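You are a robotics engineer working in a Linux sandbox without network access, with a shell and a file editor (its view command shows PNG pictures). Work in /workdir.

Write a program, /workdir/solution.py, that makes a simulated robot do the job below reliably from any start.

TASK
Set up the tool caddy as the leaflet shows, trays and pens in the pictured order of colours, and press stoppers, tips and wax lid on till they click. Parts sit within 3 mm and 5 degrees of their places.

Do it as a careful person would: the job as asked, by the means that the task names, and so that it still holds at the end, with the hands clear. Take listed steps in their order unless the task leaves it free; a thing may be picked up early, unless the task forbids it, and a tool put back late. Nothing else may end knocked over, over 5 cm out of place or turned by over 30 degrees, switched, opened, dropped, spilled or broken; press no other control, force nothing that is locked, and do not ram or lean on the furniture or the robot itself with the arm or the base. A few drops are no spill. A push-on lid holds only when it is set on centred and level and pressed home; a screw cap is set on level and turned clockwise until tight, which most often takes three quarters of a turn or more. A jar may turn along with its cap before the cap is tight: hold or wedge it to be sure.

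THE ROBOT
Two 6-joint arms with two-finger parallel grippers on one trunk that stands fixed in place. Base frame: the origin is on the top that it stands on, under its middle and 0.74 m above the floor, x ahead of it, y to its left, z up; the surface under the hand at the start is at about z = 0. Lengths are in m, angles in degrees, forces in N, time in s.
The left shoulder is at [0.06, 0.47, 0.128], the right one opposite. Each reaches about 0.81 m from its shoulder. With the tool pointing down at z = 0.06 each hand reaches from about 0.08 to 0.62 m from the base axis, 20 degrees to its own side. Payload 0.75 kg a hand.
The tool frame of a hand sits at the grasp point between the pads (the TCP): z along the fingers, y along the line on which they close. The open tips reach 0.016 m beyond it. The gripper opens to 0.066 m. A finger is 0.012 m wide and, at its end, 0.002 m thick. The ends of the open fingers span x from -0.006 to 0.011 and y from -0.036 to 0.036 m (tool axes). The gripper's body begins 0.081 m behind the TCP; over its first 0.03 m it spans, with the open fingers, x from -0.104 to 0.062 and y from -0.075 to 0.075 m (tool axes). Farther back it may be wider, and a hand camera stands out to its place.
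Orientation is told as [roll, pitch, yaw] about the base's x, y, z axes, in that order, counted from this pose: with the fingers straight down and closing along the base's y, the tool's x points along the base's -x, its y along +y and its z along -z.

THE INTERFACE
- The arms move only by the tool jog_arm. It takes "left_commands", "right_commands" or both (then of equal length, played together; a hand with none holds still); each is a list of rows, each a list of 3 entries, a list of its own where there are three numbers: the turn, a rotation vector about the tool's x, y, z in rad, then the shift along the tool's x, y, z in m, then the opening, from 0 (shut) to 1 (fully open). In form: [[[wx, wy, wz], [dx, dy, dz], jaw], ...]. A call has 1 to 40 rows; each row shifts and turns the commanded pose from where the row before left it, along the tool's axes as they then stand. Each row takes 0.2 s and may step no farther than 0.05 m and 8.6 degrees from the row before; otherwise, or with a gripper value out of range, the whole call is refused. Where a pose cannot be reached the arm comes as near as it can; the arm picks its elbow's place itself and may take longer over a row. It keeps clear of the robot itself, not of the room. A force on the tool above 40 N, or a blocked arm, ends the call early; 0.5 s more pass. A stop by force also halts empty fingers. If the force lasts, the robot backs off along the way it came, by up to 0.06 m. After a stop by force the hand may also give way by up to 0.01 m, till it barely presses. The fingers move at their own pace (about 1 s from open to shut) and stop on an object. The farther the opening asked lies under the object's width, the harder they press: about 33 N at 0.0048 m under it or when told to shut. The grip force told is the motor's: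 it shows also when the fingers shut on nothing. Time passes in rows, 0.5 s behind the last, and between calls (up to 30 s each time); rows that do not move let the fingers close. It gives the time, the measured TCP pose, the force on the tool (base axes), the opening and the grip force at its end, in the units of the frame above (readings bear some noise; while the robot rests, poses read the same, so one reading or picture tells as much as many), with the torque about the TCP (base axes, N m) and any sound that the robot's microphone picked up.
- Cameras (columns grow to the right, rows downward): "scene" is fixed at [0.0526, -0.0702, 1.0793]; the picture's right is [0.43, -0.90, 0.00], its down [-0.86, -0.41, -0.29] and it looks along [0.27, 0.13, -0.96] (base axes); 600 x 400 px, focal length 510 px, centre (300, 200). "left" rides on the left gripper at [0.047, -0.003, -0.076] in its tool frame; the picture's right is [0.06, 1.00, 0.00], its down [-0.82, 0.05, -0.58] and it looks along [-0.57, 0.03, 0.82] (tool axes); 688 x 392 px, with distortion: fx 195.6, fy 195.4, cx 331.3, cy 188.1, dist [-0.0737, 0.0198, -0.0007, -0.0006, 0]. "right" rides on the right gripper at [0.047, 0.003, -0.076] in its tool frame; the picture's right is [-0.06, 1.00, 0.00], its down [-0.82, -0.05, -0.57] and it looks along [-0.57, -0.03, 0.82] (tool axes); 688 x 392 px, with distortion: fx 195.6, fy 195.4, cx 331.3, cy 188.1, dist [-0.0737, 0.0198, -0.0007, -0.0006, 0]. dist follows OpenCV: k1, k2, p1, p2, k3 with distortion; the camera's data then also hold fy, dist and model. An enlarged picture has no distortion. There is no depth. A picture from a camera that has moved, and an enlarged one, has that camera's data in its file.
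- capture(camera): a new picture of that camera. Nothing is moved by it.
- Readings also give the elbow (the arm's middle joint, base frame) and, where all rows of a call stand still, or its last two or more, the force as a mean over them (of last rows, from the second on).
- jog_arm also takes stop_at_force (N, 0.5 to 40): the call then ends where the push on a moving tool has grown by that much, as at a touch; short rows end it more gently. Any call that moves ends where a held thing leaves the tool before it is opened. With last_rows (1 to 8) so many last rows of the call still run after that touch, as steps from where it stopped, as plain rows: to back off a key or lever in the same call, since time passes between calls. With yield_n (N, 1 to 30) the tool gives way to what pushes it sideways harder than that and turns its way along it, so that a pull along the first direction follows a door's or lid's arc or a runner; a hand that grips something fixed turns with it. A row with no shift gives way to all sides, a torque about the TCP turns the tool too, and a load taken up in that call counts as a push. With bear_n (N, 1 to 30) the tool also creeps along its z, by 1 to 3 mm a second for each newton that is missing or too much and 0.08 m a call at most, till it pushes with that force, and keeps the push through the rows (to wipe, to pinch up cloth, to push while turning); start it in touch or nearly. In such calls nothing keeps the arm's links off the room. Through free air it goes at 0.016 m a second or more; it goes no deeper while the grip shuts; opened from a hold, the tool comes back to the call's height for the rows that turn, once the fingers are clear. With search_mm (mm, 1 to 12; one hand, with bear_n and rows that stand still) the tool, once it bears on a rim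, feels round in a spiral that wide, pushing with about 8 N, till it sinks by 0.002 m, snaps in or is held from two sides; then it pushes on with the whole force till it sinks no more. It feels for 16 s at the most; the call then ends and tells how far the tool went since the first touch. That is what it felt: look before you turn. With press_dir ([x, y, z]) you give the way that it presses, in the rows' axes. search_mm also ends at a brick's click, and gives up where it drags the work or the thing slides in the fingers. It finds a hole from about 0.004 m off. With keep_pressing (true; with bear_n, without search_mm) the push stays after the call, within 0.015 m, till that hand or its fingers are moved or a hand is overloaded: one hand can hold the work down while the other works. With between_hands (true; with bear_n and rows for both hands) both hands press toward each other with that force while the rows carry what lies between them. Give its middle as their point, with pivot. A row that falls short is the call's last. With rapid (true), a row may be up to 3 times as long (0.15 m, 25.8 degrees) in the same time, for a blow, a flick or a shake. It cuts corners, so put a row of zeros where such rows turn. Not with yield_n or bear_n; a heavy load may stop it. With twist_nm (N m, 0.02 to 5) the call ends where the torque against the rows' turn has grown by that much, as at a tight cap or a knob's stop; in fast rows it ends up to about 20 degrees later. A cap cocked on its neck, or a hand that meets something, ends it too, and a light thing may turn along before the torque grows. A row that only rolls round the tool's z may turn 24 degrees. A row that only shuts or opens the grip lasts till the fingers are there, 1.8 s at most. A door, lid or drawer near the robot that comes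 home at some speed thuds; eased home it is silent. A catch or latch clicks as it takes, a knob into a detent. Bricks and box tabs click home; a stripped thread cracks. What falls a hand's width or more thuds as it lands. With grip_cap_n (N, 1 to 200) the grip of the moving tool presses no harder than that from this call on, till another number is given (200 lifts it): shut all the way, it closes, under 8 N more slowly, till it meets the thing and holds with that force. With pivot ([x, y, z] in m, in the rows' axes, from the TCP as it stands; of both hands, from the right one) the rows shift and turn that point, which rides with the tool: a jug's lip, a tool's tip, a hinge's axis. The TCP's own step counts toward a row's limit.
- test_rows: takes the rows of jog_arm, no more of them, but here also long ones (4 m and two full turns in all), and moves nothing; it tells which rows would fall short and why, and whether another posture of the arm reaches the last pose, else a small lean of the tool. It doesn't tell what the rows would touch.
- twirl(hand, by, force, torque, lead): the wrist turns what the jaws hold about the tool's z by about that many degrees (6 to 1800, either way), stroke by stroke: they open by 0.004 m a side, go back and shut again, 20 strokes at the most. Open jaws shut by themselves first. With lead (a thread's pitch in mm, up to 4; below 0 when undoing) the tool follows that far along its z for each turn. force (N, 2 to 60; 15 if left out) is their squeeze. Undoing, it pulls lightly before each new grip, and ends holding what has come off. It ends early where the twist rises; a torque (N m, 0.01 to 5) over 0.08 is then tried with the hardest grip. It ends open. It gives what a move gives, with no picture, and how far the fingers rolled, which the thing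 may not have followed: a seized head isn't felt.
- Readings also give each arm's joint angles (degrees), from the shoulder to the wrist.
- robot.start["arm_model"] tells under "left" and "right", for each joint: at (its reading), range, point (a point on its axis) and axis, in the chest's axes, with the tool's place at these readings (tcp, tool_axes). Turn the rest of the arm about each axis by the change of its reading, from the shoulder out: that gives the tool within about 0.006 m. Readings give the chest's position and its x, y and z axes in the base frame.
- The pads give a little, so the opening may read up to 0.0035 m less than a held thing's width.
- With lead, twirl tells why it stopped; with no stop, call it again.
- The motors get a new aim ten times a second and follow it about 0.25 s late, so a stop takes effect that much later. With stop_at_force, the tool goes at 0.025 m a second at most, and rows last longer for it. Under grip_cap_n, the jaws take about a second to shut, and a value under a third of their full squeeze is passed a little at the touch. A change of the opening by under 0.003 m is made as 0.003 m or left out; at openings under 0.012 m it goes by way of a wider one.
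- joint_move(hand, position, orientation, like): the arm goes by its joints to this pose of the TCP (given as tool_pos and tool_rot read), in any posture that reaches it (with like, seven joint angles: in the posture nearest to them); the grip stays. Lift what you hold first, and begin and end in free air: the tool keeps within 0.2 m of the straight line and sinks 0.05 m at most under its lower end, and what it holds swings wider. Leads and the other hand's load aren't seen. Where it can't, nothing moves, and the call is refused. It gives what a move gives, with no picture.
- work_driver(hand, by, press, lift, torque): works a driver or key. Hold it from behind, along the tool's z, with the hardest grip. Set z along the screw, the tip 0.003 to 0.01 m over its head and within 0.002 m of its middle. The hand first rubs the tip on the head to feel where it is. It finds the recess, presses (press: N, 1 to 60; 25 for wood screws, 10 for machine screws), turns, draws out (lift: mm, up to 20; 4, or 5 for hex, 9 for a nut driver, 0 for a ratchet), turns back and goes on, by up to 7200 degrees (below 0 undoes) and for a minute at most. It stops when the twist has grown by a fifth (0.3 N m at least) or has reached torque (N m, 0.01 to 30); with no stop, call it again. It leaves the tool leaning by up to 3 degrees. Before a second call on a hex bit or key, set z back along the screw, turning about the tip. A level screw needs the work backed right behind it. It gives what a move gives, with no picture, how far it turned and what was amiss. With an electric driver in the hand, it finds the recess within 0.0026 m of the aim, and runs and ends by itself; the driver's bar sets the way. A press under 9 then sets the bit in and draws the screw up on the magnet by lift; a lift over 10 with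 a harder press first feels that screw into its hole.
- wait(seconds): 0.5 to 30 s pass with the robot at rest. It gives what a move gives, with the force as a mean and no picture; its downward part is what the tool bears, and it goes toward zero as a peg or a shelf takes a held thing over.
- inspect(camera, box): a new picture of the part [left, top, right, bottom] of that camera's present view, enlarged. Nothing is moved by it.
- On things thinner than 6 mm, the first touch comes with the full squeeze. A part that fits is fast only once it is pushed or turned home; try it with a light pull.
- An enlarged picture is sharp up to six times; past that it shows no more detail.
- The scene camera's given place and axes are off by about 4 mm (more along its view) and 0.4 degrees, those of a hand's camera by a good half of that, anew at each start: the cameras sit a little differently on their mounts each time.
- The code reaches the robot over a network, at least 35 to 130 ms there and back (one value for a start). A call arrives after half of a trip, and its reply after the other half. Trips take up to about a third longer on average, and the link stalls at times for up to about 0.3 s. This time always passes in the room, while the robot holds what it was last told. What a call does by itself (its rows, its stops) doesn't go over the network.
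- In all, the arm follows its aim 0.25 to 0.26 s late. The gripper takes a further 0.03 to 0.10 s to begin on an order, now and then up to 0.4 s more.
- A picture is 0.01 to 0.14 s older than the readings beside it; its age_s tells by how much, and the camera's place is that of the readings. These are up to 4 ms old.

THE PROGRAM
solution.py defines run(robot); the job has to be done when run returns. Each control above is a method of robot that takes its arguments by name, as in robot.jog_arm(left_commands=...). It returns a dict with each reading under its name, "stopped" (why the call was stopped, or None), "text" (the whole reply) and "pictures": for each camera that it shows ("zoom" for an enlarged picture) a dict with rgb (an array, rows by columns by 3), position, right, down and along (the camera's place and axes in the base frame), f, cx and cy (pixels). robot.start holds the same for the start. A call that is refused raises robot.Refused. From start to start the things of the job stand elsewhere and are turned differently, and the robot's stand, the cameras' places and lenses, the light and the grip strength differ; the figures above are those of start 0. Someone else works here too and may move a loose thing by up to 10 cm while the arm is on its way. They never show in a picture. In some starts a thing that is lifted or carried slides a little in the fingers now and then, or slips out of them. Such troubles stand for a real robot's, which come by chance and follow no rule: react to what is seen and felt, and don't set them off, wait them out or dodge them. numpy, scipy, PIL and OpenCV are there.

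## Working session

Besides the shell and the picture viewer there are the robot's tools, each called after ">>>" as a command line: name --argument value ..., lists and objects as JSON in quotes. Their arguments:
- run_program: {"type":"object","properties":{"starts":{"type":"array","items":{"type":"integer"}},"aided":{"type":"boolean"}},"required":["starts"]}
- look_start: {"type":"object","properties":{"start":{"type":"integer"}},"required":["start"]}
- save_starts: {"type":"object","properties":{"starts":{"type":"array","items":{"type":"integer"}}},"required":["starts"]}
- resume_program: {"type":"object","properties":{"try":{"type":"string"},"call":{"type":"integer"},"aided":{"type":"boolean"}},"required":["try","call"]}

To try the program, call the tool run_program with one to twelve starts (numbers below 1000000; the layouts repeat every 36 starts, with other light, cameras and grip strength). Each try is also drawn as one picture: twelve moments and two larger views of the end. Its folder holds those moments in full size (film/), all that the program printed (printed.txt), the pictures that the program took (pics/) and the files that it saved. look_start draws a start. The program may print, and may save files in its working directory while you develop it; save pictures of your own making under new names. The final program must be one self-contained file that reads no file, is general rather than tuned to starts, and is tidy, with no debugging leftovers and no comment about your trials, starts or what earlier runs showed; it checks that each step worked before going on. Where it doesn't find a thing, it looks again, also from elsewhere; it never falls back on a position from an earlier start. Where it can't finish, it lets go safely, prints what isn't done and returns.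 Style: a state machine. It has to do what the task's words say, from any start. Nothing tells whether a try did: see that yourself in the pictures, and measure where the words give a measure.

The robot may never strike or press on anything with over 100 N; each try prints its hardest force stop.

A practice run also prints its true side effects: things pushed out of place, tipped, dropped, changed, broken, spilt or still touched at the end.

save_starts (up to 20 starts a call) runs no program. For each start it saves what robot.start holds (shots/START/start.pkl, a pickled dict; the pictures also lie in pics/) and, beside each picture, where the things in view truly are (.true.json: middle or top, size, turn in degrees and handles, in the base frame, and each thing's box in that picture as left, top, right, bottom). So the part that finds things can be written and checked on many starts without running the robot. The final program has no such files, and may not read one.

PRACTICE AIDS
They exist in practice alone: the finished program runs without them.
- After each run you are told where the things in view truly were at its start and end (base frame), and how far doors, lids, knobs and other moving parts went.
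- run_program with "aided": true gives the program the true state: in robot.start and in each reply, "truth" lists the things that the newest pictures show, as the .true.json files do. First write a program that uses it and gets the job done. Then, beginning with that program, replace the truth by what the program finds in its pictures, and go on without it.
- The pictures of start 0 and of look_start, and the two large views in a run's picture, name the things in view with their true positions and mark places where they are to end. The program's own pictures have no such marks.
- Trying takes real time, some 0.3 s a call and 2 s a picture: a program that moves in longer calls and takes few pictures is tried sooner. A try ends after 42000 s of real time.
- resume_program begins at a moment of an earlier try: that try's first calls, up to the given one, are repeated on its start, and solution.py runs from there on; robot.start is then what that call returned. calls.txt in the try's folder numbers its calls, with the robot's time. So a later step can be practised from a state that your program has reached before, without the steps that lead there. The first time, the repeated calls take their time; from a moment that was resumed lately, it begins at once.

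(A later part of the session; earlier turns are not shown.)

```bash
cd /workdir && cat src/parts.py src/arm.py
```

```text
from fit import *

# ---------------------------------------------------- the things of the job

MM = 0.001
POCKET_FLOOR = 0.012
TRAY_SEATS = [pose(None, [x * MM, -0.026, POCKET_FLOOR]) for x in (-96, -32, 32, 96)]
PEN_SEATS = [pose(None, [x * MM, 0.058, POCKET_FLOOR]) for x in (-96, -36, 24)]
POT_SEAT = pose(None, [0.096, 0.058, POCKET_FLOOR])
STOPPER_SEAT = pose(None, [0, 0.0371, 0.003])
LID_SEAT = pose(None, [0, 0, 0.015])
TIP_SEAT = pose(None, [0, 0, 0.104])
PEN_REST_FLOOR = 0.012
# The rest's rails and plate: from and to where along a pen that lies on it, and their height.
PEN_REST = [(0.011, 0.023, 0.021), (0.081, 0.093, 0.021), (0.011, 0.093, 0.006)]


def caddy_shape():
    shape = Shape().prism(rectangle(-132, 132, -83, 83) * MM, 0, 0.018, weights=[0.5, 1], caps=(False, False))
    shape.prism(rectangle(-132, 54, 30, 83) * MM, 0.018, 0.034, weights=[0.5, 1], ends=(Z, Z))
    pocket = mirrored([[23.15, -46.6], [23.15, 12.25], [10.9, 46.65]]) * MM
    for seat in TRAY_SEATS:
        shape.hollow(pocket + seat[:2, 3], POCKET_FLOOR, 0.018)
    for seat in PEN_SEATS:
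        shape.hollow(circle(0.00735, seat[:2, 3]), POCKET_FLOOR, 0.034, curved=True, sides=0, weights=[0, 1])
    return shape.hollow(circle(0.01755, POT_SEAT[:2, 3]), POCKET_FLOOR, 0.018, curved=True, sides=0)


def tray_shape():
    base = mirrored([[22.6, -46], [22.6, 12], [10.5, 46]]) * MM
    wall = mirrored([[22.6, -46], [22.6, 12], [10.55, 28.1], [10.55, 46], [6.05, 46], [6.05, 42.6],
                     [8.45, 42.6], [8.45, 31.7], [6.05, 31.7], [6.05, 29.35], [8.45, 29.35],
                     [8.46, 27.4], [20.5, 11.4], [20.5, -43.8]]) * MM
    shape = Shape().prism(base, 0, 0.002, weights=[0.6, 0.3], sides=0, caps=(True, False))
    return shape.prism(wall, 0.002, 0.017, weights=[0.3, 1], sides=0.5, ends=(Z, Z), caps=(False, False))


def stopper_shape():
    rings = [(6.8, 3.7, 0), (8.1, 5, 2.05), (8.1, 5, 27), (7.15, 4, 28)]
    return Shape().loft([level(rectangle(-x, x, -y, y), z) * MM for x, y, z in rings])


def tip_shape():
    shape = Shape().turned(np.array([(3.1, 1.2), (4.56, 0), (7, 0), (7, 13.06), (4.96, 16.04)]) * MM,
                           weights=[1, 1, 1, 0.5, 1])
    return shape.prism(rectangle(-5.34, 5.34, -1.45, 1.45) * MM, 0.01604, 0.0258, weights=[0, 1])


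def pot_shape():
    profile = np.array([(17, 0), (17, 15), (14.1, 15.01), (14.1, 21), (12.9, 21.01)]) * MM
    return Shape().turned(profile, weights=[1, 1, 0.01, 1, 1])


def lid_shape():
    profile = np.array([(0.5, 9), (14.4, 8.99), (14.41, 0), (17.3, 0), (17.3, 9.6), (16.3, 11)]) * MM
    return Shape().turned(profile, weights=[0, 0, 1, 1, 1, 1], sides=np.array([[0], [0], [0], [1], [1]]))


def pen_shape():
    shape = Shape().turned(np.array([(5, 0), (6.9, 2), (6.9, 98), (5.7, 104)]) * MM, weights=[1, -1, -1, 1])
    return shape.turned(np.array([(2.85, 104), (2.85, 109.5), (2.2, 111.2), (1, 112)]) * MM, weights=[0, -3, -3, -3], sides=3)


ROUND = 24
ANY_WAY = range(0, 360, 12)
UPRIGHT, UPSIDE_DOWN, ON_Y, ON_X = np.eye(3), rx(180 * RAD), rx(90 * RAD), ry(90 * RAD)


class Kind:
    """A sort of thing.

    turns: how many of its turns about z look alike; sink: how far it goes into its seat;
    slack: how far off it may be aimed; lowest: the least height of the fingers over its foot;
    grips: (closing axis, point, width, cost), where no axis means any across z;
    rests: (orientation, floor, headings to try), the usual one first;
    twins: poses that look much like its own; face: the points whose outline has its colour.
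    """

    def __init__(self, name, shape, colours, turns, sink=0.0, slack=0.001, lowest=0.002, clicks=False,
                 grips=(), rests=(), twins=(), face=None):
        self.name, self.shape, self.colours, self.turns = name, shape, colours, turns
        self.sink, self.slack, self.lowest, self.clicks = sink, slack, lowest, clicks
        self.grips, self.rests, self.twins = grips, rests, twins
        self.group = [(shape, np.eye(4))]
        low, high = shape.vertices.min(0), shape.vertices.max(0)
        self.middle, self.half = (low + high) / 2, (high - low) / 2
        self.corners = box_points(low, high, 1.0)
        self.hull = np.unique(shape.vertices, axis=0)
        self.face = self.hull if face is None else face
        self.skin = np.vstack([self.hull[::1 + len(self.hull) // 60],
                               box_points(low * 0.7, high * [0.7, 0.7, 1], 0.012)])

    def resting(self, R, middle, floor=0.0):
        """The pose with this orientation that has its middle over a point and rests at floor."""
        T = pose(R, np.r_[middle[:2], 0] - R @ self.middle)
        return shifted(T, Z * (floor - apply(T, self.hull)[:, 2].min()))

    def alike(self, T):
        """The poses that can't be told from T."""
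        return [T @ pose(rz(2 * math.pi * k / self.turns)) for k in range(self.turns)]

    def nearest(self, T, other):
        return min(self.alike(T), key=lambda A: -np.trace(A[:3, :3].T @ other[:3, :3]))

    def levelled(self, R):
        """The nearest orientation in which it stays when it is put down."""
        ups = [T[:3, :3] @ rest[2] for T in self.alike(np.eye(4)) for rest, _, _ in self.rests]
        if any(axis is None for axis, *_ in self.grips):
            ups.append(unit(R[2] * [1, 1, 0]))
        up = R @ max(ups, key=lambda up: up @ R[2])
        return rot(unit(np.cross(up, Z)) * math.acos(min(1.0, up[2]))) @ R

    def stands(self, R):
        return self.levelled(R)[2] @ R[2] > 0.95


def box_points(low, high, spacing):
    """Points over the surface of a box, its corners included."""
    axes = [np.linspace(a, b, math.ceil((b - a) / spacing) + 1) for a, b in zip(low, high)]
    grid = np.stack(np.meshgrid(*axes), -1).reshape(-1, 3)
    return grid[(np.isclose(grid, low) | np.isclose(grid, high)).any(1)]


CADDY = Kind("caddy", caddy_shape(), ["wood"], 1)
TRAY = Kind("tray", tray_shape(), ["green", "white", "pink", "blue"], 1, sink=0.006, lowest=0.0085,
            grips=[(X, (0, -0.012, 0.008), 0.0452, 0), (X, (0, 0.037, 0.008), 0.0211, 0.8),
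                   (Y, (0, -0.0449, 0.008), 0.0022, 1.2)],
            rests=[(R, 0.0, ANY_WAY) for R in (UPRIGHT, UPSIDE_DOWN, ON_Y, ON_X, ON_X.T)])
STOPPER = Kind("stopper", stopper_shape(), ["yellow"] * 4, 2, sink=0.014, slack=0.0006, clicks=True,
               grips=[(X, (0, 0, 0.0215), 0.0162, 0), (Y, (0, 0, 0.0215), 0.01, 0.2), (Z, (0, 0, 0.014), 0.028, 0.4)],
               rests=[(R, 0.0, ANY_WAY) for R in (ON_Y, ON_X, UPRIGHT)] + [(UPSIDE_DOWN, 0.0, [])],
               twins=[pose(ry(math.pi), [0, 0, 0.028])])
POT = Kind("wax pot", pot_shape(), ["wax"], ROUND, sink=0.006, slack=0.0008, lowest=0.008,
           grips=[(None, (0, 0, 0.008), 0.034, 0)], face=level(circle(0.0129, count=16), 0.021),
           rests=[(UPRIGHT, 0.0, [0]), (UPSIDE_DOWN, 0.0, [0]), (ON_Y, 0.0, ANY_WAY)])
LID = Kind("lid", lid_shape(), ["red"], ROUND, sink=0.006, slack=0.0005, lowest=0.003, clicks=True,
           grips=[(None, (0, 0, 0.005), 0.035, 0)],
           rests=[(UPRIGHT, 0.0, [0]), (UPSIDE_DOWN, 0.0, [0]), (ON_Y, 0.0, ANY_WAY)])
PEN = Kind("pen", pen_shape(), ["purple", "orange", "teal"], ROUND, sink=0.022,
           grips=[(None, (0, 0, z), 0.0138, cost) for z, cost in ((0.058, 0), (0.046, 0.2), (0.072, 0.3))],
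           rests=[(ON_Y, floor, range(0, 360, 6)) for floor in (PEN_REST_FLOOR, 0.0)],
           twins=[pose(ry(math.pi), [0, 0, 0.104])],
           face=np.vstack([level(circle(0.0069, count=12), z) for z in (0.001, 0.103)]))
TIP = Kind("tip", tip_shape(), ["white"] * 3, 2, sink=0.008, clicks=True,
           grips=[(None, (0, 0, 0.0075), 0.014, 0), (Z, (0, 0, 0.0129), 0.0258, 0.6)],
           rests=[(ON_X, 0.0, ANY_WAY), (UPRIGHT, 0.0, ANY_WAY)],
           twins=[pose(rz(a * RAD)) for a in range(30, 180, 30)])


class Thing:
    """One part: where it is (None if not known), and its seat on the caddy or on its host."""

    def __init__(self, kind, colour, seat, host=None):
        self.kind, self.colour, self.seat, self.host = kind, colour, seat, host
        self.T = None
        self.seated = self.clicked = self.given_up = False
        self.setbacks = self.moves = self.turns = 0

    @property
    def open(self):
        """Whether it is still to be put in its place."""
        return not (self.seated or self.given_up)

    @property
    def name(self):
        if self.host:
            return f"{self.kind.name} of the {self.host.name}"
        return f"{self.colour} {self.kind.name}" if len(self.kind.colours) > 1 else self.kind.name

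    @property
    def middle(self):
        return apply(self.T, self.kind.middle)

    def block(self, T):
        """The part at a pose as an obstacle: the pose of its box's middle and half its size."""
        return T @ pose(None, self.kind.middle), self.kind.half + 0.002 * (not self.seated)

    def corners(self, grow=0.0):
        return apply(self.T, self.kind.corners + grow * np.sign(self.kind.corners - self.kind.middle))


# ------------------------------------------------------------------ the hand

FINGER_END = np.array([0.0037, 0, 0.0153])
# Sections of a finger: z, the span in x, and its inner and outer face beyond the opening.
FINGER = np.array([(15.3, -1.3, 8.7, -0.2, 1.4), (-20, -14.3, 15.5, 3.4, 17.8),
                   (-45, -29, 29, 6, 28), (-80, -24, 24, 8, 28)]) * MM
HAND_BOXES = np.array([[(-25, -78, -104), (25, 78, -80)], [(25, -14, -104), (61, 14, -78)],
                       [(-47, -35, -200), (27, 35, -104)], [(-106, -27, -148), (-47, 27, -106)]]) * MM


def finger_shapes(opening):
    """Both fingers as one shape."""
    shape = Shape()
    for side in (-1, 1):
        shape.loft(finger_corners(opening, side).reshape(4, -1, 3)[[0, 1, 3, 2]].transpose(1, 0, 2))
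    return shape


def finger_corners(opening, side, heights=FINGER[:, 0]):
    x0, x1, inner, outer = (np.interp(-heights, -FINGER[:, 0], FINGER[:, k]) for k in range(1, 5))
    return np.vstack([np.c_[x, side * (opening / 2 + y), heights] for x in (x0, x1) for y in (inner, outer)])
from parts import *

# ---------------------------------------------------------------- the arms

FULL_OPENING = 0.066
RESERVE = 4 * RAD


class Setback(Exception):
    """A step did not work; the job looks again and goes on from there."""


class Arm:
    """One arm with its hand camera: calibrated kinematics and moves that allow for friction."""

    # Prior spreads: the stand's shift and turn, the joints' zeros, the camera's shift and turn.
    SPREAD = np.r_[0.006, 0.006, 0.002, np.array([0.3, 0.3, 0.3, 1.5, 0.4, 0.5, 2.5, 2.5, 2.5]) * RAD,
                   [0.003] * 3, [0.25 * RAD] * 3]
    STIFFNESS = np.array([200.0, 280.0, 330.0, 70.0, 95.0, 30.0])

    def __init__(self, robot, name):
        start = robot.start
        self.robot, self.name = robot, name
        self.chain = Chain(start["arm_model"][name], start["chest position"])
        self.note(start)
        self.aim, self.bias, self.jaw = self.q.copy(), np.zeros(6), 1.0
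        self.optics = {k: v for k, v in start["pictures"][name].items() if k != "rgb"}
        self.size = np.array(start["pictures"][name]["rgb"].shape[1::-1])
        self.drawn_mount = inv(self.chain.forward(self.q)) @ camera_of(self.optics)
        self.calibrate(np.zeros(len(self.SPREAD)))
        self.grey = self.thing = self.hold = self.goal = None
        self.clicks, self.push, self.astray = 0, 0.0, False
        self.parking = self.solve(pose(TOOL_DOWN, [0.3, self.chain.shoulder[1], 0.3]))

    # Kinematics

    def calibrate(self, errors):
        self.errors = errors
        shoulder = pose(None, self.chain.shoulder)
        self.stand = nudged(shoulder, errors[:6]) @ inv(shoulder)
        self.zeros = errors[6:12]
        self.mount = nudged(self.drawn_mount, errors[12:])

    def tool(self, q=None):
        """The true pose of the tool at these joint readings."""
        return self.stand @ self.chain.forward((self.q if q is None else q) + self.zeros)

    def camera(self, q=None):
        return self.tool(q) @ self.mount

    def solve(self, T, reserve=RESERVE):
        """Joint readings for a true tool pose; None within reserve of a joint's end or of a singular posture."""
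        q = self.chain.solve(inv(self.stand) @ T)
        if q is None:
            return None
        q = q - self.zeros
        left = min(self.chain.margin(q) - 2 * RAD, q[2] - 24 * RAD, q[4] - 8 * RAD, 146 * RAD - abs(q[3]))
        return q if left > reserve else None

    def line(self, start, goal, step=0.01, rows=1):
        """Joint readings along a straight move of the tool; None if it leaves the reach."""
        distance, angle = gap(start, goal)
        count = max(rows, math.ceil(distance / step), math.ceil(angle / (3 * RAD)))
        path = [self.solve(blend(start, goal, (k + 1) / count), 0) for k in range(count)]
        if any(q is None for q in path) or np.abs(np.diff(path, axis=0)).max(initial=0) > 0.6:
            return None
        return path

    # Friction

    def play(self, q):
        """Where each joint rests against its aim under gravity, and half its dead band."""
        axes, points, T = self.chain.frames(q)
        torque = np.zeros(6)
        for weight, at, last in ((7.8, 0.3 * points[1] + 0.7 * points[2], 2),
                                 (7.4, (points[2] + points[3]) / 2, 3),
                                 (8.3, apply(T, [-0.018, 0, -0.115]), 6)):
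            torque[:last] -= weight * np.cross(axes, at - points)[:last, 2]
        sag = np.array([0, 0.22, 0.4, -0.05, -0.04, 0]) + np.array([0, 0.153, 0, 0.6, 0.6, 0.5]) * torque
        band = np.array([0.13, 0.5 + 0.08 * abs(torque[1]), 0.42, 0.15, 0.22, 0.14])
        return sag * RAD, band * RAD

    def lead(self):
        """How far each aim lies ahead of its joint."""
        return self.aim - self.q + self.play(self.q)[0] - self.bias

    # Commands

    def fuse(self, reading):
        """The joint angles that agree best with their own readings and with a reading of the tool."""
        T = self.chain.forward(self.joints)
        miss = np.r_[reading[:3, 3] - T[:3, 3], rotvec(reading[:3, :3] @ T[:3, :3].T)]
        J = self.chain.jacobian(self.joints)
        noise = spread(0.00012, 0.12)
        return self.joints + np.linalg.solve(J.T @ noise @ J + np.eye(6) / (0.04 * RAD) ** 2, J.T @ noise @ miss)

    def note(self, reply):
        self.joints = np.array(reply[self.name + "_joint angles"])[Chain.USED] * RAD
        self.q = self.fuse(pose(from_rpy(reply[self.name + "_tool_rot"]), reply[self.name + "_tool_pos"]))
        self.width = reply[self.name + "_grip_width"]
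        self.force = np.array(reply.get(self.name + "_mean force") or reply[self.name + "_wrist_force"])
        self.reply = reply

    def reset(self, q):
        """Goes to q by the joints, after which the arm's aim is known again."""
        T = self.chain.forward(q)
        self.note(self.robot.joint_move(hand=self.name, position=T[:3, 3].tolist(), orientation=to_rpy(T),
                                        like=np.insert(q / RAD, 2, 0.0).tolist()))
        self.aim, self.bias, self.push, self.astray = q.copy(), np.zeros(6), 0.0, False

    def regain(self):
        """After a call that was cut short: lifts the tool clear and makes the arm's aim known again."""
        self.aim, self.push, self.astray = self.q.copy(), 0.0, False
        tool = self.tool()
        for way in (Z, -tool[:3, 2]):
            path = self.line(tool, shifted(tool, 0.03 * way))
            if path:
                self.follow(path, free=False)
                break
        self.reset(self.q)

    def send(self, aims, opening=None):
        """Plays joint aims as rows."""
        self.jaw = self.jaw if opening is None else float(np.clip(opening / FULL_OPENING, 0, 1))
        rows, at, before = [], self.chain.forward(self.aim), self.aim
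        for aim in aims:
            count = int(np.abs(aim - before).max() / (10 * RAD))
            while True:
                count += 1
                marks = [self.chain.forward(before + (aim - before) * k / count) for k in range(count + 1)]
                if (np.max([gap(a, b) for a, b in zip(marks, marks[1:])], 0) < (0.045, 8 * RAD)).all():
                    break
            for mark in marks[1:]:
                step = offset_of(at, mark).round(4)
                rows.append([step[3:].tolist(), step[:3].tolist(), self.jaw])
                at = nudged(at, step)
            before = aim
        self.astray = True
        for first in range(0, len(rows), 40):
            self.note(self.robot.jog_arm(**{self.name + "_commands": rows[first:first + 40]}))
            self.clicks += any(line.startswith("heard") and ("click" in line or "snap" in line)
                               for line in self.reply["text"].splitlines())
            trace_sound(self.reply)
            if self.reply["stopped"]:
                raise Setback(self.reply["stopped"])
        self.aim, self.astray = before, False

    def follow(self, path, opening=None, free=True, push=0.0):
        """Takes the joints along a path, each led through its dead band first; push is added to their aims."""
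        lead, start = self.lead() - self.push, self.q
        aims, before, run = [], start, np.zeros(6)
        for q in path:
            move = q - before
            sag, band = self.play(q)
            way = np.sign(move)
            least = band * np.where(np.abs(run + move) > 1.0 * RAD, 1.0, 0.9)
            wanted = np.where(np.abs(move) > 0.015 * RAD, way * np.clip(way * lead, least, band + 0.3 * RAD),
                              np.clip(lead, -0.8 * band, 0.8 * band))
            if not aims and np.abs(wanted - lead).max() > 0.2 * RAD:
                aims.append(start - self.play(start)[0] + self.bias + lead + 0.8 * (wanted - lead) + self.push)
            aims.append(q - sag + self.bias + wanted + push)
            run = np.where(run * move >= 0, run + move, move)
            lead, before = wanted, q
        self.push = push
        self.send(aims, opening)
        trace_move(self, start, path[-1], free)
        if free:
            slid = np.abs(run) - np.sign(run) * (before - self.q) > 1.0 * RAD
            self.bias += 0.25 * np.where(slid, self.lead() - np.sign(run) * self.play(self.q)[1], 0)

    def move(self, *poses, step=0.01, rows=3, opening=None, free=True):
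        """Takes the tool along straight lines through these poses."""
        path, at = [], self.tool() if free else self.goal
        for T in poses:
            piece = self.line(at, T, step, rows)
            if piece is None:
                raise Setback("a straight move is out of reach")
            path, at = path + piece, T
        self.goal = at
        self.follow(path, opening, free)

    def settle(self, T, point, tolerance, tries=5):
        """Moves until a point of the tool is where pose T has it, within tolerance sideways and twice that in height."""
        for _ in range(tries):
            self.move(T)
            miss = apply(self.tool(), point) - apply(T, point)
            trace("settle", miss * 1000)
            if np.linalg.norm(miss * [1, 1, 0.5]) < tolerance:
                break

    def grip(self, opening):
        self.send([self.aim], opening)

    def bear(self, T, point, force):
        """Heads for a pose, pushing with a force (base axes) at a point of the tool."""
        q = self.solve(T, 0)
        if q is None:
            raise Setback("a push is out of reach")
        axes, points, tool = self.chain.frames(self.q + self.zeros)
        self.goal = T
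        self.follow([q] * 4, free=False, push=np.cross(axes, apply(tool, point) - points) @ force / self.STIFFNESS)

    def ease(self):
        """Takes all push off the tool, where it stands."""
        self.push, self.goal = 0.0, self.tool()
        self.send([self.q - self.play(self.q)[0] + self.bias] * 2)

    # Pictures

    def aimed(self, eye, target, up):
        """The tool pose that puts the camera at eye, with the target in the part of its view above the fingers."""
        along = unit(np.subtract(target, eye))
        right = unit(np.cross(along, up))
        return pose(np.c_[right, np.cross(along, right), along] @ rx(-27 * RAD), eye) @ inv(self.mount)

    def look(self, points=None, most=6.0):
        """An enlarged picture that holds these points (base frame), or the whole view."""
        low, high = np.zeros(2), self.size.astype(float)
        if points is not None:
            C = apply(inv(self.camera()), points)
            xy = np.clip(C[:, :2] / np.maximum(C[:, 2:], 0.01), -2, 2)
            square = np.minimum((xy ** 2).sum(1, keepdims=True), 4)
            k1, k2 = self.optics["dist"][:2]
            uv = xy * (1 + k1 * square + k2 * square ** 2) * self.optics["f"] + [self.optics["cx"], self.optics["cy"]]
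            uv = np.clip(uv, 0, self.size)
            half = self.size * max(0.5 / most, (np.ptp(uv, axis=0) / self.size).max() / 2)
            middle = np.clip((uv.min(0) + uv.max(0)) / 2, half, self.size - half)
            low, high = middle - half, middle + half
        return self.zoom(np.r_[low, high])

    def zoom(self, box):
        picture = self.robot.inspect(camera=self.name, box=[int(round(b)) for b in box])["pictures"]["zoom"]
        q = self.fuse(camera_of(picture) @ inv(self.drawn_mount))
        view = View(picture, self.camera(q))
        view.arm, view.q, view.opening = self, q, self.width
        view.held = [(self.thing.kind.shape, self.tool(q) @ self.hold)] if self.thing else []
        trace_view(view)
        return view
```

```bash
cd /workdir && cat src/sight.py
```

```text
from arm import *

# ------------------------------------------------------------------- seeing

# Hue (degrees), the spread allowed in it, and the least saturation, with the table taken as grey.
COLOURS = {"pink": (-33, 15, 0.25), "wax": (-13, 13, 0.4), "red": (-1, 12, 0.5), "orange": (25, 11, 0.66),
           "wood": (28, 13, 0.3), "yellow": (53, 12, 0.5), "green": (130, 28, 0.3), "teal": (180, 22, 0.3),
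           "blue": (227, 20, 0.35), "purple": (270, 22, 0.35)}


def ramp(x, middle, width):
    return np.clip(0.5 + (x - middle) / width, 0, 1)


def hsv(image):
    return cv2.split(cv2.cvtColor(np.ascontiguousarray(image, np.float32), cv2.COLOR_RGB2HSV))


def hue_gap(hue, colour):
    return np.abs((hue - COLOURS[colour][0] + 180) % 360 - 180)


def surroundings(value, size):
    """The median brightness within about size pixels."""
    shrink = max(1.0, size / 25)
    small = cv2.resize(value, None, fx=1 / shrink, fy=1 / shrink, interpolation=cv2.INTER_AREA)
    small = cv2.medianBlur(np.clip(small * 80, 1, 255).astype(np.uint8), int(size / shrink) | 1)
    return cv2.resize(small.astype(np.float32) / 80, value.shape[::-1])


def likeness(image, colour, size=100):
    """How much each pixel of a balanced image looks like a colour, from 0 to 1."""
    hue, saturation, value = hsv(image)
    if colour == "white":
        return ramp(value / surroundings(value, size), 1.25, 0.2) * ramp(-saturation, -0.24, 0.08)
    _, span, least = COLOURS[colour]
    return ramp(-hue_gap(hue, colour), -span, 6) * ramp(saturation, least, 0.1) * ramp(value, 0.16, 0.08)


def table_grey(views):
    """The table's colour in one camera: the commonest in its views of the table."""
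    pixels = np.vstack([v.rgb[::8, ::8].reshape(-1, 3) for v in views]).astype(np.float32) + 1
    pixels = pixels[pixels.sum(1) > 0.6 * np.median(pixels.sum(1))]
    cast = np.log(pixels[:, [0, 2]] / pixels[:, 1:2])
    middle = np.median(cast, 0)
    for radius in (0.2, 0.15, 0.1, 0.1, 0.07):
        near = np.linalg.norm(cast - middle, axis=1) < radius
        middle = cast[near].mean(0)
    return (np.exp([middle[0], 0, middle[1]]) * np.median(pixels[near, 1])).astype(np.float32)


def balanced(view):
    """The view's colours as shares of the table's."""
    if "balanced" not in view.cache:
        view.cache["balanced"] = cv2.GaussianBlur(view.rgb.astype(np.float32), (0, 0), 0.8) / view.arm.grey
    return view.cache["balanced"]


def finger_mask(view):
    """The pixels that the hand's own fingers cover."""
    if "fingers" not in view.cache:
        tool = view.pose @ inv(view.arm.mount)
        heights = np.r_[FINGER[:-1, 0], -0.06, -0.08]
        view.cache["fingers"] = cover(view, [apply(tool, finger_corners(view.opening, side, heights[k:k + 2]))
                                             for side in (-1, 1) for k in range(4)], 6)
    return view.cache["fingers"]


def flatten(views, plane, shape, cell, masks=None):
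    """The views laid on a plane (x along columns, y along rows): balanced colours and what is seen."""
    columns, rows = (np.arange(n, dtype=np.float32) * cell for n in shape[::-1])
    image, best = np.zeros(shape + (3,), np.float32), np.zeros(shape, np.float32)
    for view, mask in zip(views, masks or [finger_mask(v) for v in views]):
        M = inv(view.pose) @ plane
        H = np.array([[view.f, 0, view.centre[0]], [0, view.f, view.centre[1]], [0, 0, 1]]) @ M[:3, [0, 1, 3]]
        warp = lambda a, how: cv2.warpPerspective(a, H * [cell, cell, 1], shape[::-1], flags=how | cv2.WARP_INVERSE_MAP)
        free = np.pad(1 - mask[1:-1, 1:-1], 1)
        ex, ey, ez = inv(M)[:3, 3]
        ahead = M[2, 0] * columns + M[2, 1] * rows[:, None] + M[2, 3] > 0.02
        steep = ez ** 2 / ((columns - ex) ** 2 + (rows[:, None] - ey) ** 2 + ez ** 2) * ahead * warp(free, cv2.INTER_NEAREST)
        better = steep > best
        if better.any():
            image[better], best[better] = warp(balanced(view), cv2.INTER_LINEAR)[better], steep[better]
    return image, best > 0.08


def caddy_guesses(views, low, high, count=3):
    """Poses of the caddy-sized wooden rectangles that the views show between two corners, best first."""
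    cell, size = 0.005, 76
    plane = pose(None, [low[0] - size * cell / 2, low[1] - size * cell / 2, 0.018])
    shape = tuple((np.subtract(high, low)[::-1] / cell).astype(int) + size)
    image, seen = flatten(views, plane, shape, cell)
    wood = (2 * likeness(image, "wood") - 1).astype(np.float32) * seen
    x, y = np.meshgrid(*[(np.arange(size) - size / 2 + 0.5) * cell] * 2)
    angles = np.arange(0, 180, 4) * RAD
    scores = []
    for a in angles:
        beyond = np.maximum(np.abs(x * math.cos(a) + y * math.sin(a)) - CADDY.half[0],
                            np.abs(y * math.cos(a) - x * math.sin(a)) - CADDY.half[1])
        stencil = np.where(beyond < 0, 1.0, -1.0 * (beyond < 0.03)).astype(np.float32)
        scores.append(cv2.matchTemplate(wood, stencil, cv2.TM_CCORR) / np.abs(stencil).sum())
    score, turn = np.max(scores, 0), np.argmax(scores, 0)
    found = []
    for _ in range(count):
        _, best, _, (column, row) = cv2.minMaxLoc(score)
        place = np.r_[np.add(low, (np.array([column, row]) - 0.5) * cell), 0]
        found.append((best, pose(rz(angles[turn[row, column]]), place)))
        cv2.circle(score, (column, row), 24, -1, -1)
    return found


def fit_caddy(view, group, guess, doubt, mask):
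    """The caddy's pose as one view shows it, from a guess that may be off by doubt (m)."""
    loose = spread(0.03, 6)
    fit = fit_pose([view], group, guess, loose, min(doubt, 0.012), masks=[mask], slide=doubt)
    return fit_pose([view], group, fit.T, loose, 0.004, masks=[mask])


def seek_caddy(view, group, near, mask):
    """The best fit of the caddy anywhere within 0.12 m of a pose."""
    guess = caddy_guesses([view], near[:2, 3] - 0.12, near[:2, 3] + 0.12, 1)[0][1]
    guess = guess @ pose(rz(math.pi * (guess[:3, 0] @ near[:3, 0] < 0)))
    best = Fit(guess)
    for turn in (0, 180, 5, 185, -5, 175):
        best = max(best, fit_caddy(view, group, guess @ pose(rz(turn * RAD)), 0.025, mask), key=lambda f: f.score)
        if best.score > 0.8:
            break
    return best


class Calibration:
    """Finds the arms' errors, and the caddy's place, from the caddy's pose in their cameras."""

    def __init__(self, arms):
        self.arms, self.sightings, self.places = arms, [], []

    def begin(self, T):
        """Starts a new place of the caddy."""
        self.places.append(self.standing(T))

    @staticmethod
    def standing(T):
        return pose(rz(heading(T[:3, 0])), T[:3, 3] * [1, 1, 0])

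    @property
    def caddy(self):
        return self.places[-1]

    def moved(self, view, fit):
        """Whether a fit shows the caddy farther from its place than the arm's errors explain."""
        known = sum(s[0] is view.arm for s in self.sightings)
        return gap(fit.T, self.caddy)[0] > (0.07, 0.04, 0.02, 0.012)[min(known, 3)]

    def add(self, view, fit):
        doubt = np.linalg.inv(fit.information + spread(0.03, 6))
        self.sightings.append((view.arm, view.q, inv(view.pose) @ fit.T, doubt, len(self.places) - 1))
        for _ in range(3 if len(self.sightings) < 12 else 1):
            self.improve()

    def improve(self):
        size = len(Arm.SPREAD)
        prior = 1 / np.r_[Arm.SPREAD, Arm.SPREAD, np.full(3 * len(self.places), 1.0)] ** 2
        H = np.diag(prior)
        g = -prior * np.r_[self.arms[0].errors, self.arms[1].errors, np.zeros(3 * len(self.places))]
        for arm, q, seen, doubt, number in self.sightings:
            caddy, camera = self.places[number], arm.camera(q)
            axes, points, _ = arm.chain.frames(q + arm.zeros)
            turns = np.vstack([np.eye(3), axes @ arm.stand[:3, :3].T, camera[:3, :3].T])
            about = np.vstack([[apply(arm.stand, arm.chain.shoulder)] * 3, apply(arm.stand, points), [camera[:3, 3]] * 3])
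            swing = np.c_[np.cross(turns, caddy[:3, 3] - about), turns]
            motions = np.vstack([np.eye(3, 6), swing[:9], np.c_[camera[:3, :3].T, np.zeros((3, 3))], swing[9:]])
            into = np.kron(np.eye(2), caddy[:3, :3].T)
            J = np.zeros((6, len(g)))
            first = size * self.arms.index(arm)
            J[:, first:first + size] = into @ motions.T
            J[:, 2 * size + 3 * number:][:, :3] = -into[:, [0, 1, 5]]
            joints = J[:, first + 6:first + 12]
            miss = offset_of(caddy, camera @ seen)
            W = np.linalg.inv(doubt + joints @ joints.T * (0.04 * RAD) ** 2)
            W /= 1 + (miss @ W @ miss / 30 if len(self.sightings) > 8 else 0)
            H += J.T @ W @ J
            g -= J.T @ W @ miss
        step = np.linalg.solve(H, g)
        for k, arm in enumerate(self.arms):
            arm.calibrate(arm.errors + step[k * size:(k + 1) * size])
        self.places = [shifted(T @ pose(rz(turn)), [x, y, 0])
                       for T, (x, y, turn) in zip(self.places, step[2 * size:].reshape(-1, 3))]


# -------------------------------------------------------------- the leaflet

# The leaflet's frame lies in the middle of its lower edge: x to the reader's right, y up the sheet.
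SHEET = np.array([0.42, 0.297])
SHEET_LEAN = rz(-90 * RAD) @ rx(60 * RAD)
# Printed areas, in mm from the top left corner, with their darkness.
INK = [(0.5, [(12, 6), (187, 6), (187, 26), (12, 26)]), (1.0, [(14, 90), (32, 56), (104, 80), (88, 112)]),
       (0.6, [(114, 88), (132, 58), (204, 80), (186, 112)]), (0.5, [(214, 88), (232, 58), (304, 80), (286, 112)]),
       (0.4, [(311, 64), (382, 92), (372, 117), (311, 117)]), (0.4, [(10, 162), (81, 182), (74, 203), (10, 203)]),
       (0.5, [(125, 181), (136, 162), (193, 176), (182, 201)]), (0.5, [(226, 181), (236, 162), (291, 176), (280, 201)]),
       (1.0, [(64, 265), (80, 237), (154, 258), (139, 286)]), (1.0, [(254, 220), (362, 220), (362, 286), (254, 286)])]
TRAYS_DRAWN = [[(u, v) for u in range(c - 5, c + 6) for v in range(254, 276, 2)] for c in (268, 294, 320, 346)]
PENS_DRAWN = [[(u + j, v + k) for j in range(-4, 5) for k in range(-4, 5)]
              for u, v in ((90, 225), (106, 230), (122, 235))]


def on_sheet(uv):
    return level((np.asarray(uv, float) * MM - [SHEET[0] / 2, SHEET[1]]) * [1, -1], 0)


def sheet_picture(views, T, cell, border):
    """The views laid on the leaflet's plane, the right way up, with a border (mm) round the sheet."""
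    plane = T @ pose(rx(math.pi), on_sheet([-np.asarray(border)])[0])
    shape = tuple(((SHEET + 2 * MM * np.asarray(border)) / cell).astype(int)[::-1])
    return flatten(views, plane, shape, cell)


def ink_contrast(image, seen, cell):
    """Darkness against the surroundings, so that shadows don't count."""
    seen = seen.astype(np.float32)
    dark = -np.log(image.mean(2) + 0.05) * seen
    blur = lambda a: cv2.GaussianBlur(a, (0, 0), 0.03 / cell)
    return np.clip(dark - blur(dark) / (blur(seen) + 1e-3), -0.4, 0.6) * seen


def ink_stencil(cell):
    fine = np.zeros((297, 420), np.float32)
    for darkness, corners in INK:
        cv2.fillConvexPoly(fine, np.array(corners), darkness)
    stencil = cv2.resize(fine, None, fx=MM / cell, fy=MM / cell, interpolation=cv2.INTER_AREA)
    return stencil - cv2.GaussianBlur(stencil, (0, 0), 0.03 / cell)


def match_sheet(views, T, cell, border):
    """Slides the leaflet's print over the plane of T: the correlation and the pose at the best place."""
    stencil = ink_stencil(cell)
    contrast = ink_contrast(*sheet_picture(views, T, cell, border), cell)
    power = cv2.matchTemplate(contrast ** 2, np.ones_like(stencil), cv2.TM_CCORR) + 0.004 * stencil.size
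    _, score, _, place = cv2.minMaxLoc(cv2.matchTemplate(contrast, stencil, cv2.TM_CCORR) / np.sqrt(power))
    slide = np.array(place) * cell - np.asarray(border) * MM
    return score / np.linalg.norm(stencil), T @ pose(None, [slide[0], -slide[1], 0])


def find_leaflet(views):
    """The leaflet's pose and how well its print matches."""
    standing = lambda x, y, turn: pose(rz(turn) @ SHEET_LEAN, [x, y, 0.004])
    tries = [match_sheet(views, standing(x, 0.05, turn * RAD), 0.006, (550, 12))
             for x in np.arange(0.3, 0.72, 0.03) for turn in range(-24, 25, 8)]
    score, T = max(tries, key=lambda t: t[0])
    for step, turn in ((0.016, 4), (0.008, 2), (0.004, 1)):
        x, y, now = T[0, 3], T[1, 3], heading(-T[:3, 2])
        tries = [match_sheet(views, standing(x + i * step, y, now + j * turn * RAD), 0.003, (30, 3))
                 for i in (-1, 0, 1) for j in (-1, 0, 1)]
        score, T = max(tries, key=lambda t: t[0])
    return T, score


def read_order(view, leaflet, kind, drawn):
    """The colours in which one view shows a row of drawn parts, and the least certainty among them."""
    T = match_sheet([view], leaflet, 0.002, (12, 12))[1]
    image, seen = sheet_picture([view], T, MM, (0, 0))
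    if not all(seen[int(v), int(u)] for spots in drawn for u, v in spots):
        return None, 0.0
    image = image / np.percentile(image[seen], 70, axis=0)
    hue, saturation, _ = (a[0] for a in hsv([[sample(image, np.array(spots)).mean(0) for spots in drawn]]))
    table = {colour: ramp(-saturation, -0.18, 0.1) if colour == "white" else
             ramp(-hue_gap(hue, colour), -35, 30) * ramp(saturation, 0.03, 0.04) for colour in kind.colours}
    order = max(itertools.permutations(kind.colours), key=lambda o: sum(table[c][k] for k, c in enumerate(o)))
    return list(order), min(table[c][k] for k, c in enumerate(order))


# ---------------------------------------------------------- finding a part

def outline(view, kind, T):
    return cv2.convexHull(view.project(apply(T, kind.face)).astype(np.float32))[:, 0]


def patches(view, kind, colour, mask):
    """The patches of a part's colour in a view: box, the likeness in it, and the place on the table."""
    scale = view.pixels_per_m(view.on_level([view.width / 2, view.height / 2], 0))
    like = likeness(balanced(view), colour, max(0.06, 4 * kind.half.max()) * scale) * (mask == 0)
    joined = cv2.morphologyEx((like > 0.5).astype(np.uint8), cv2.MORPH_CLOSE, np.ones((int(0.004 * scale) | 1,) * 2, np.uint8))
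    count, labels, stats, centres = cv2.connectedComponentsWithStats(joined)
    a, b, c = np.sort(2 * kind.half)
    for number in range(1, count):
        place = view.on_level(centres[number], a / 2)
        size = view.pixels_per_m(place)
        if 0.2 * a * b < stats[number, 4] / size ** 2 < 2.5 * b * c and size > 500:
            low = np.maximum(stats[number, :2] - int(0.6 * c * size), 0)
            high = stats[number, :2] + stats[number, 2:4] + int(0.6 * c * size)
            window = np.s_[low[1]:high[1], low[0]:high[0]]
            yield low, (labels[window] == number).astype(np.float32), mask[window] == 0, centres[number]


def overlap(view, kind, T, low, patch, free):
    """Slides a part's outline over a patch: the share that they have in common, and the pose there."""
    corners = outline(view, kind, T)
    shrink = min(1.0, 40 / np.ptp(corners, axis=0).max())
    origin = corners.min(0) - 1 / shrink
    stencil = np.zeros(tuple((np.ptp(corners, axis=0) * shrink + 3).astype(int)[::-1]), np.uint8)
    cv2.fillConvexPoly(stencil, np.round((corners - origin) * shrink * 16).astype(np.int32), 1, shift=4)
    stencil = stencil.astype(np.float32)
    small = lambda a: np.pad(cv2.resize(a.astype(np.float32), None, fx=shrink, fy=shrink, interpolation=cv2.INTER_AREA), 22)
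    patch, free = small(patch), small(free)
    common = cv2.matchTemplate(patch, stencil, cv2.TM_CCORR)
    shown = cv2.matchTemplate(free, stencil, cv2.TM_CCORR)
    share = common / (patch.sum() + 0.7 * shown + 0.3 * stencil.sum() - common)
    _, best, _, place = cv2.minMaxLoc(share)
    middle = apply(T, kind.face.mean(0))
    moved = view.on_level(view.project(middle) + (np.array(place) - 22) / shrink + low - origin, middle[2])
    return best, shifted(T, moved - middle)


def fit_resting(view, kind, T, reach, mask, blockers=(), height=0.0004):
    """Fits a part that rests at about the height and tilt of T."""
    prior = spread([0.01, 0.01, height], [0.5, 0.5, 15], pose(T[:3, :3].T, kind.middle))
    return fit_pose([view], kind.group, T, freed(prior, 12 * (kind is TIP)), reach, blockers, [mask])


def on_bare_table(view, kind, T):
    """The share of the ring round a part that has no colour of its own."""
    corners = cv2.convexHull(view.project(apply(T, kind.hull)).astype(np.float32))[:, 0]
    out = corners - corners.mean(0)
    ring = corners + out / np.linalg.norm(out, axis=1, keepdims=True) * 0.006 * view.pixels_per_m(T[:3, 3])
    return float((hsv(sample(balanced(view), ring[None]))[1] < 0.25).mean())


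def outline_guesses(view, kind, rest, patch):
    """The poses in one way of resting whose outlines cover a patch best, each with the share covered."""
    (R, floor, headings), (*window, centre) = rest, patch
    middle = view.on_level(centre, apply(kind.resting(R, np.zeros(3), floor), kind.middle)[2])
    tries = [overlap(view, kind, kind.resting(rz(a * RAD) @ R, middle, floor), *window) for a in headings]
    found = []
    for share, T in sorted(tries, key=lambda t: -t[0]):
        if share > 0.45 and len(found) < 4 and all(gap(kind.nearest(T, other), other)[1] > 25 * RAD for _, other in found):
            about = pose(None, apply(T, kind.middle))
            for turn in (4, -4, 2, -2) if kind.half.max() > 0.03 else ():
                turned = about @ pose(rz(turn * RAD)) @ inv(about) @ T
                share, T = max((share, T), overlap(view, kind, turned, *window), key=lambda t: t[0])
            found.append((share, T))
    return found


def sightings(view, kind, colour, mask, rests, near=None, within=0.13):
    """Fits of a part to the patches of its colour.

    Each has a merit of up to 2.3, and a lead over the next best way in which the part might lie.
    """
    found = []
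    for patch in patches(view, kind, colour, mask):
        if near is not None and np.linalg.norm((view.on_level(patch[-1], near[2]) - near)[:2]) > within:
            continue
        guesses = [(share, T, 0.06 * (rest is rests[0])) for rest in rests for share, T in outline_guesses(view, kind, rest, patch)]
        most = max((share for share, _, _ in guesses), default=0)
        fits = [(fit_resting(view, kind, T, 0.003, mask), share, usual) for share, T, usual in guesses if share > most - 0.15]
        if fits:
            fit, share, _ = max(fits, key=lambda f: f[0].score + 0.5 * f[1] + f[2])
            twins = [fit] + [fit_resting(view, kind, fit.T @ twin, 0.002, mask) for twin in kind.twins]
            fit = max(twins, key=lambda f: f.score)
            others = [f.score for f in twins if gap(kind.nearest(f.T, fit.T), fit.T)[1] > 40 * RAD]
            fit.lead = fit.score - max(others, default=0)
            fit.merit = fit.score + share + 0.3 * (kind is PEN or on_bare_table(view, kind, fit.T))
            found.append(fit)
    return found
```

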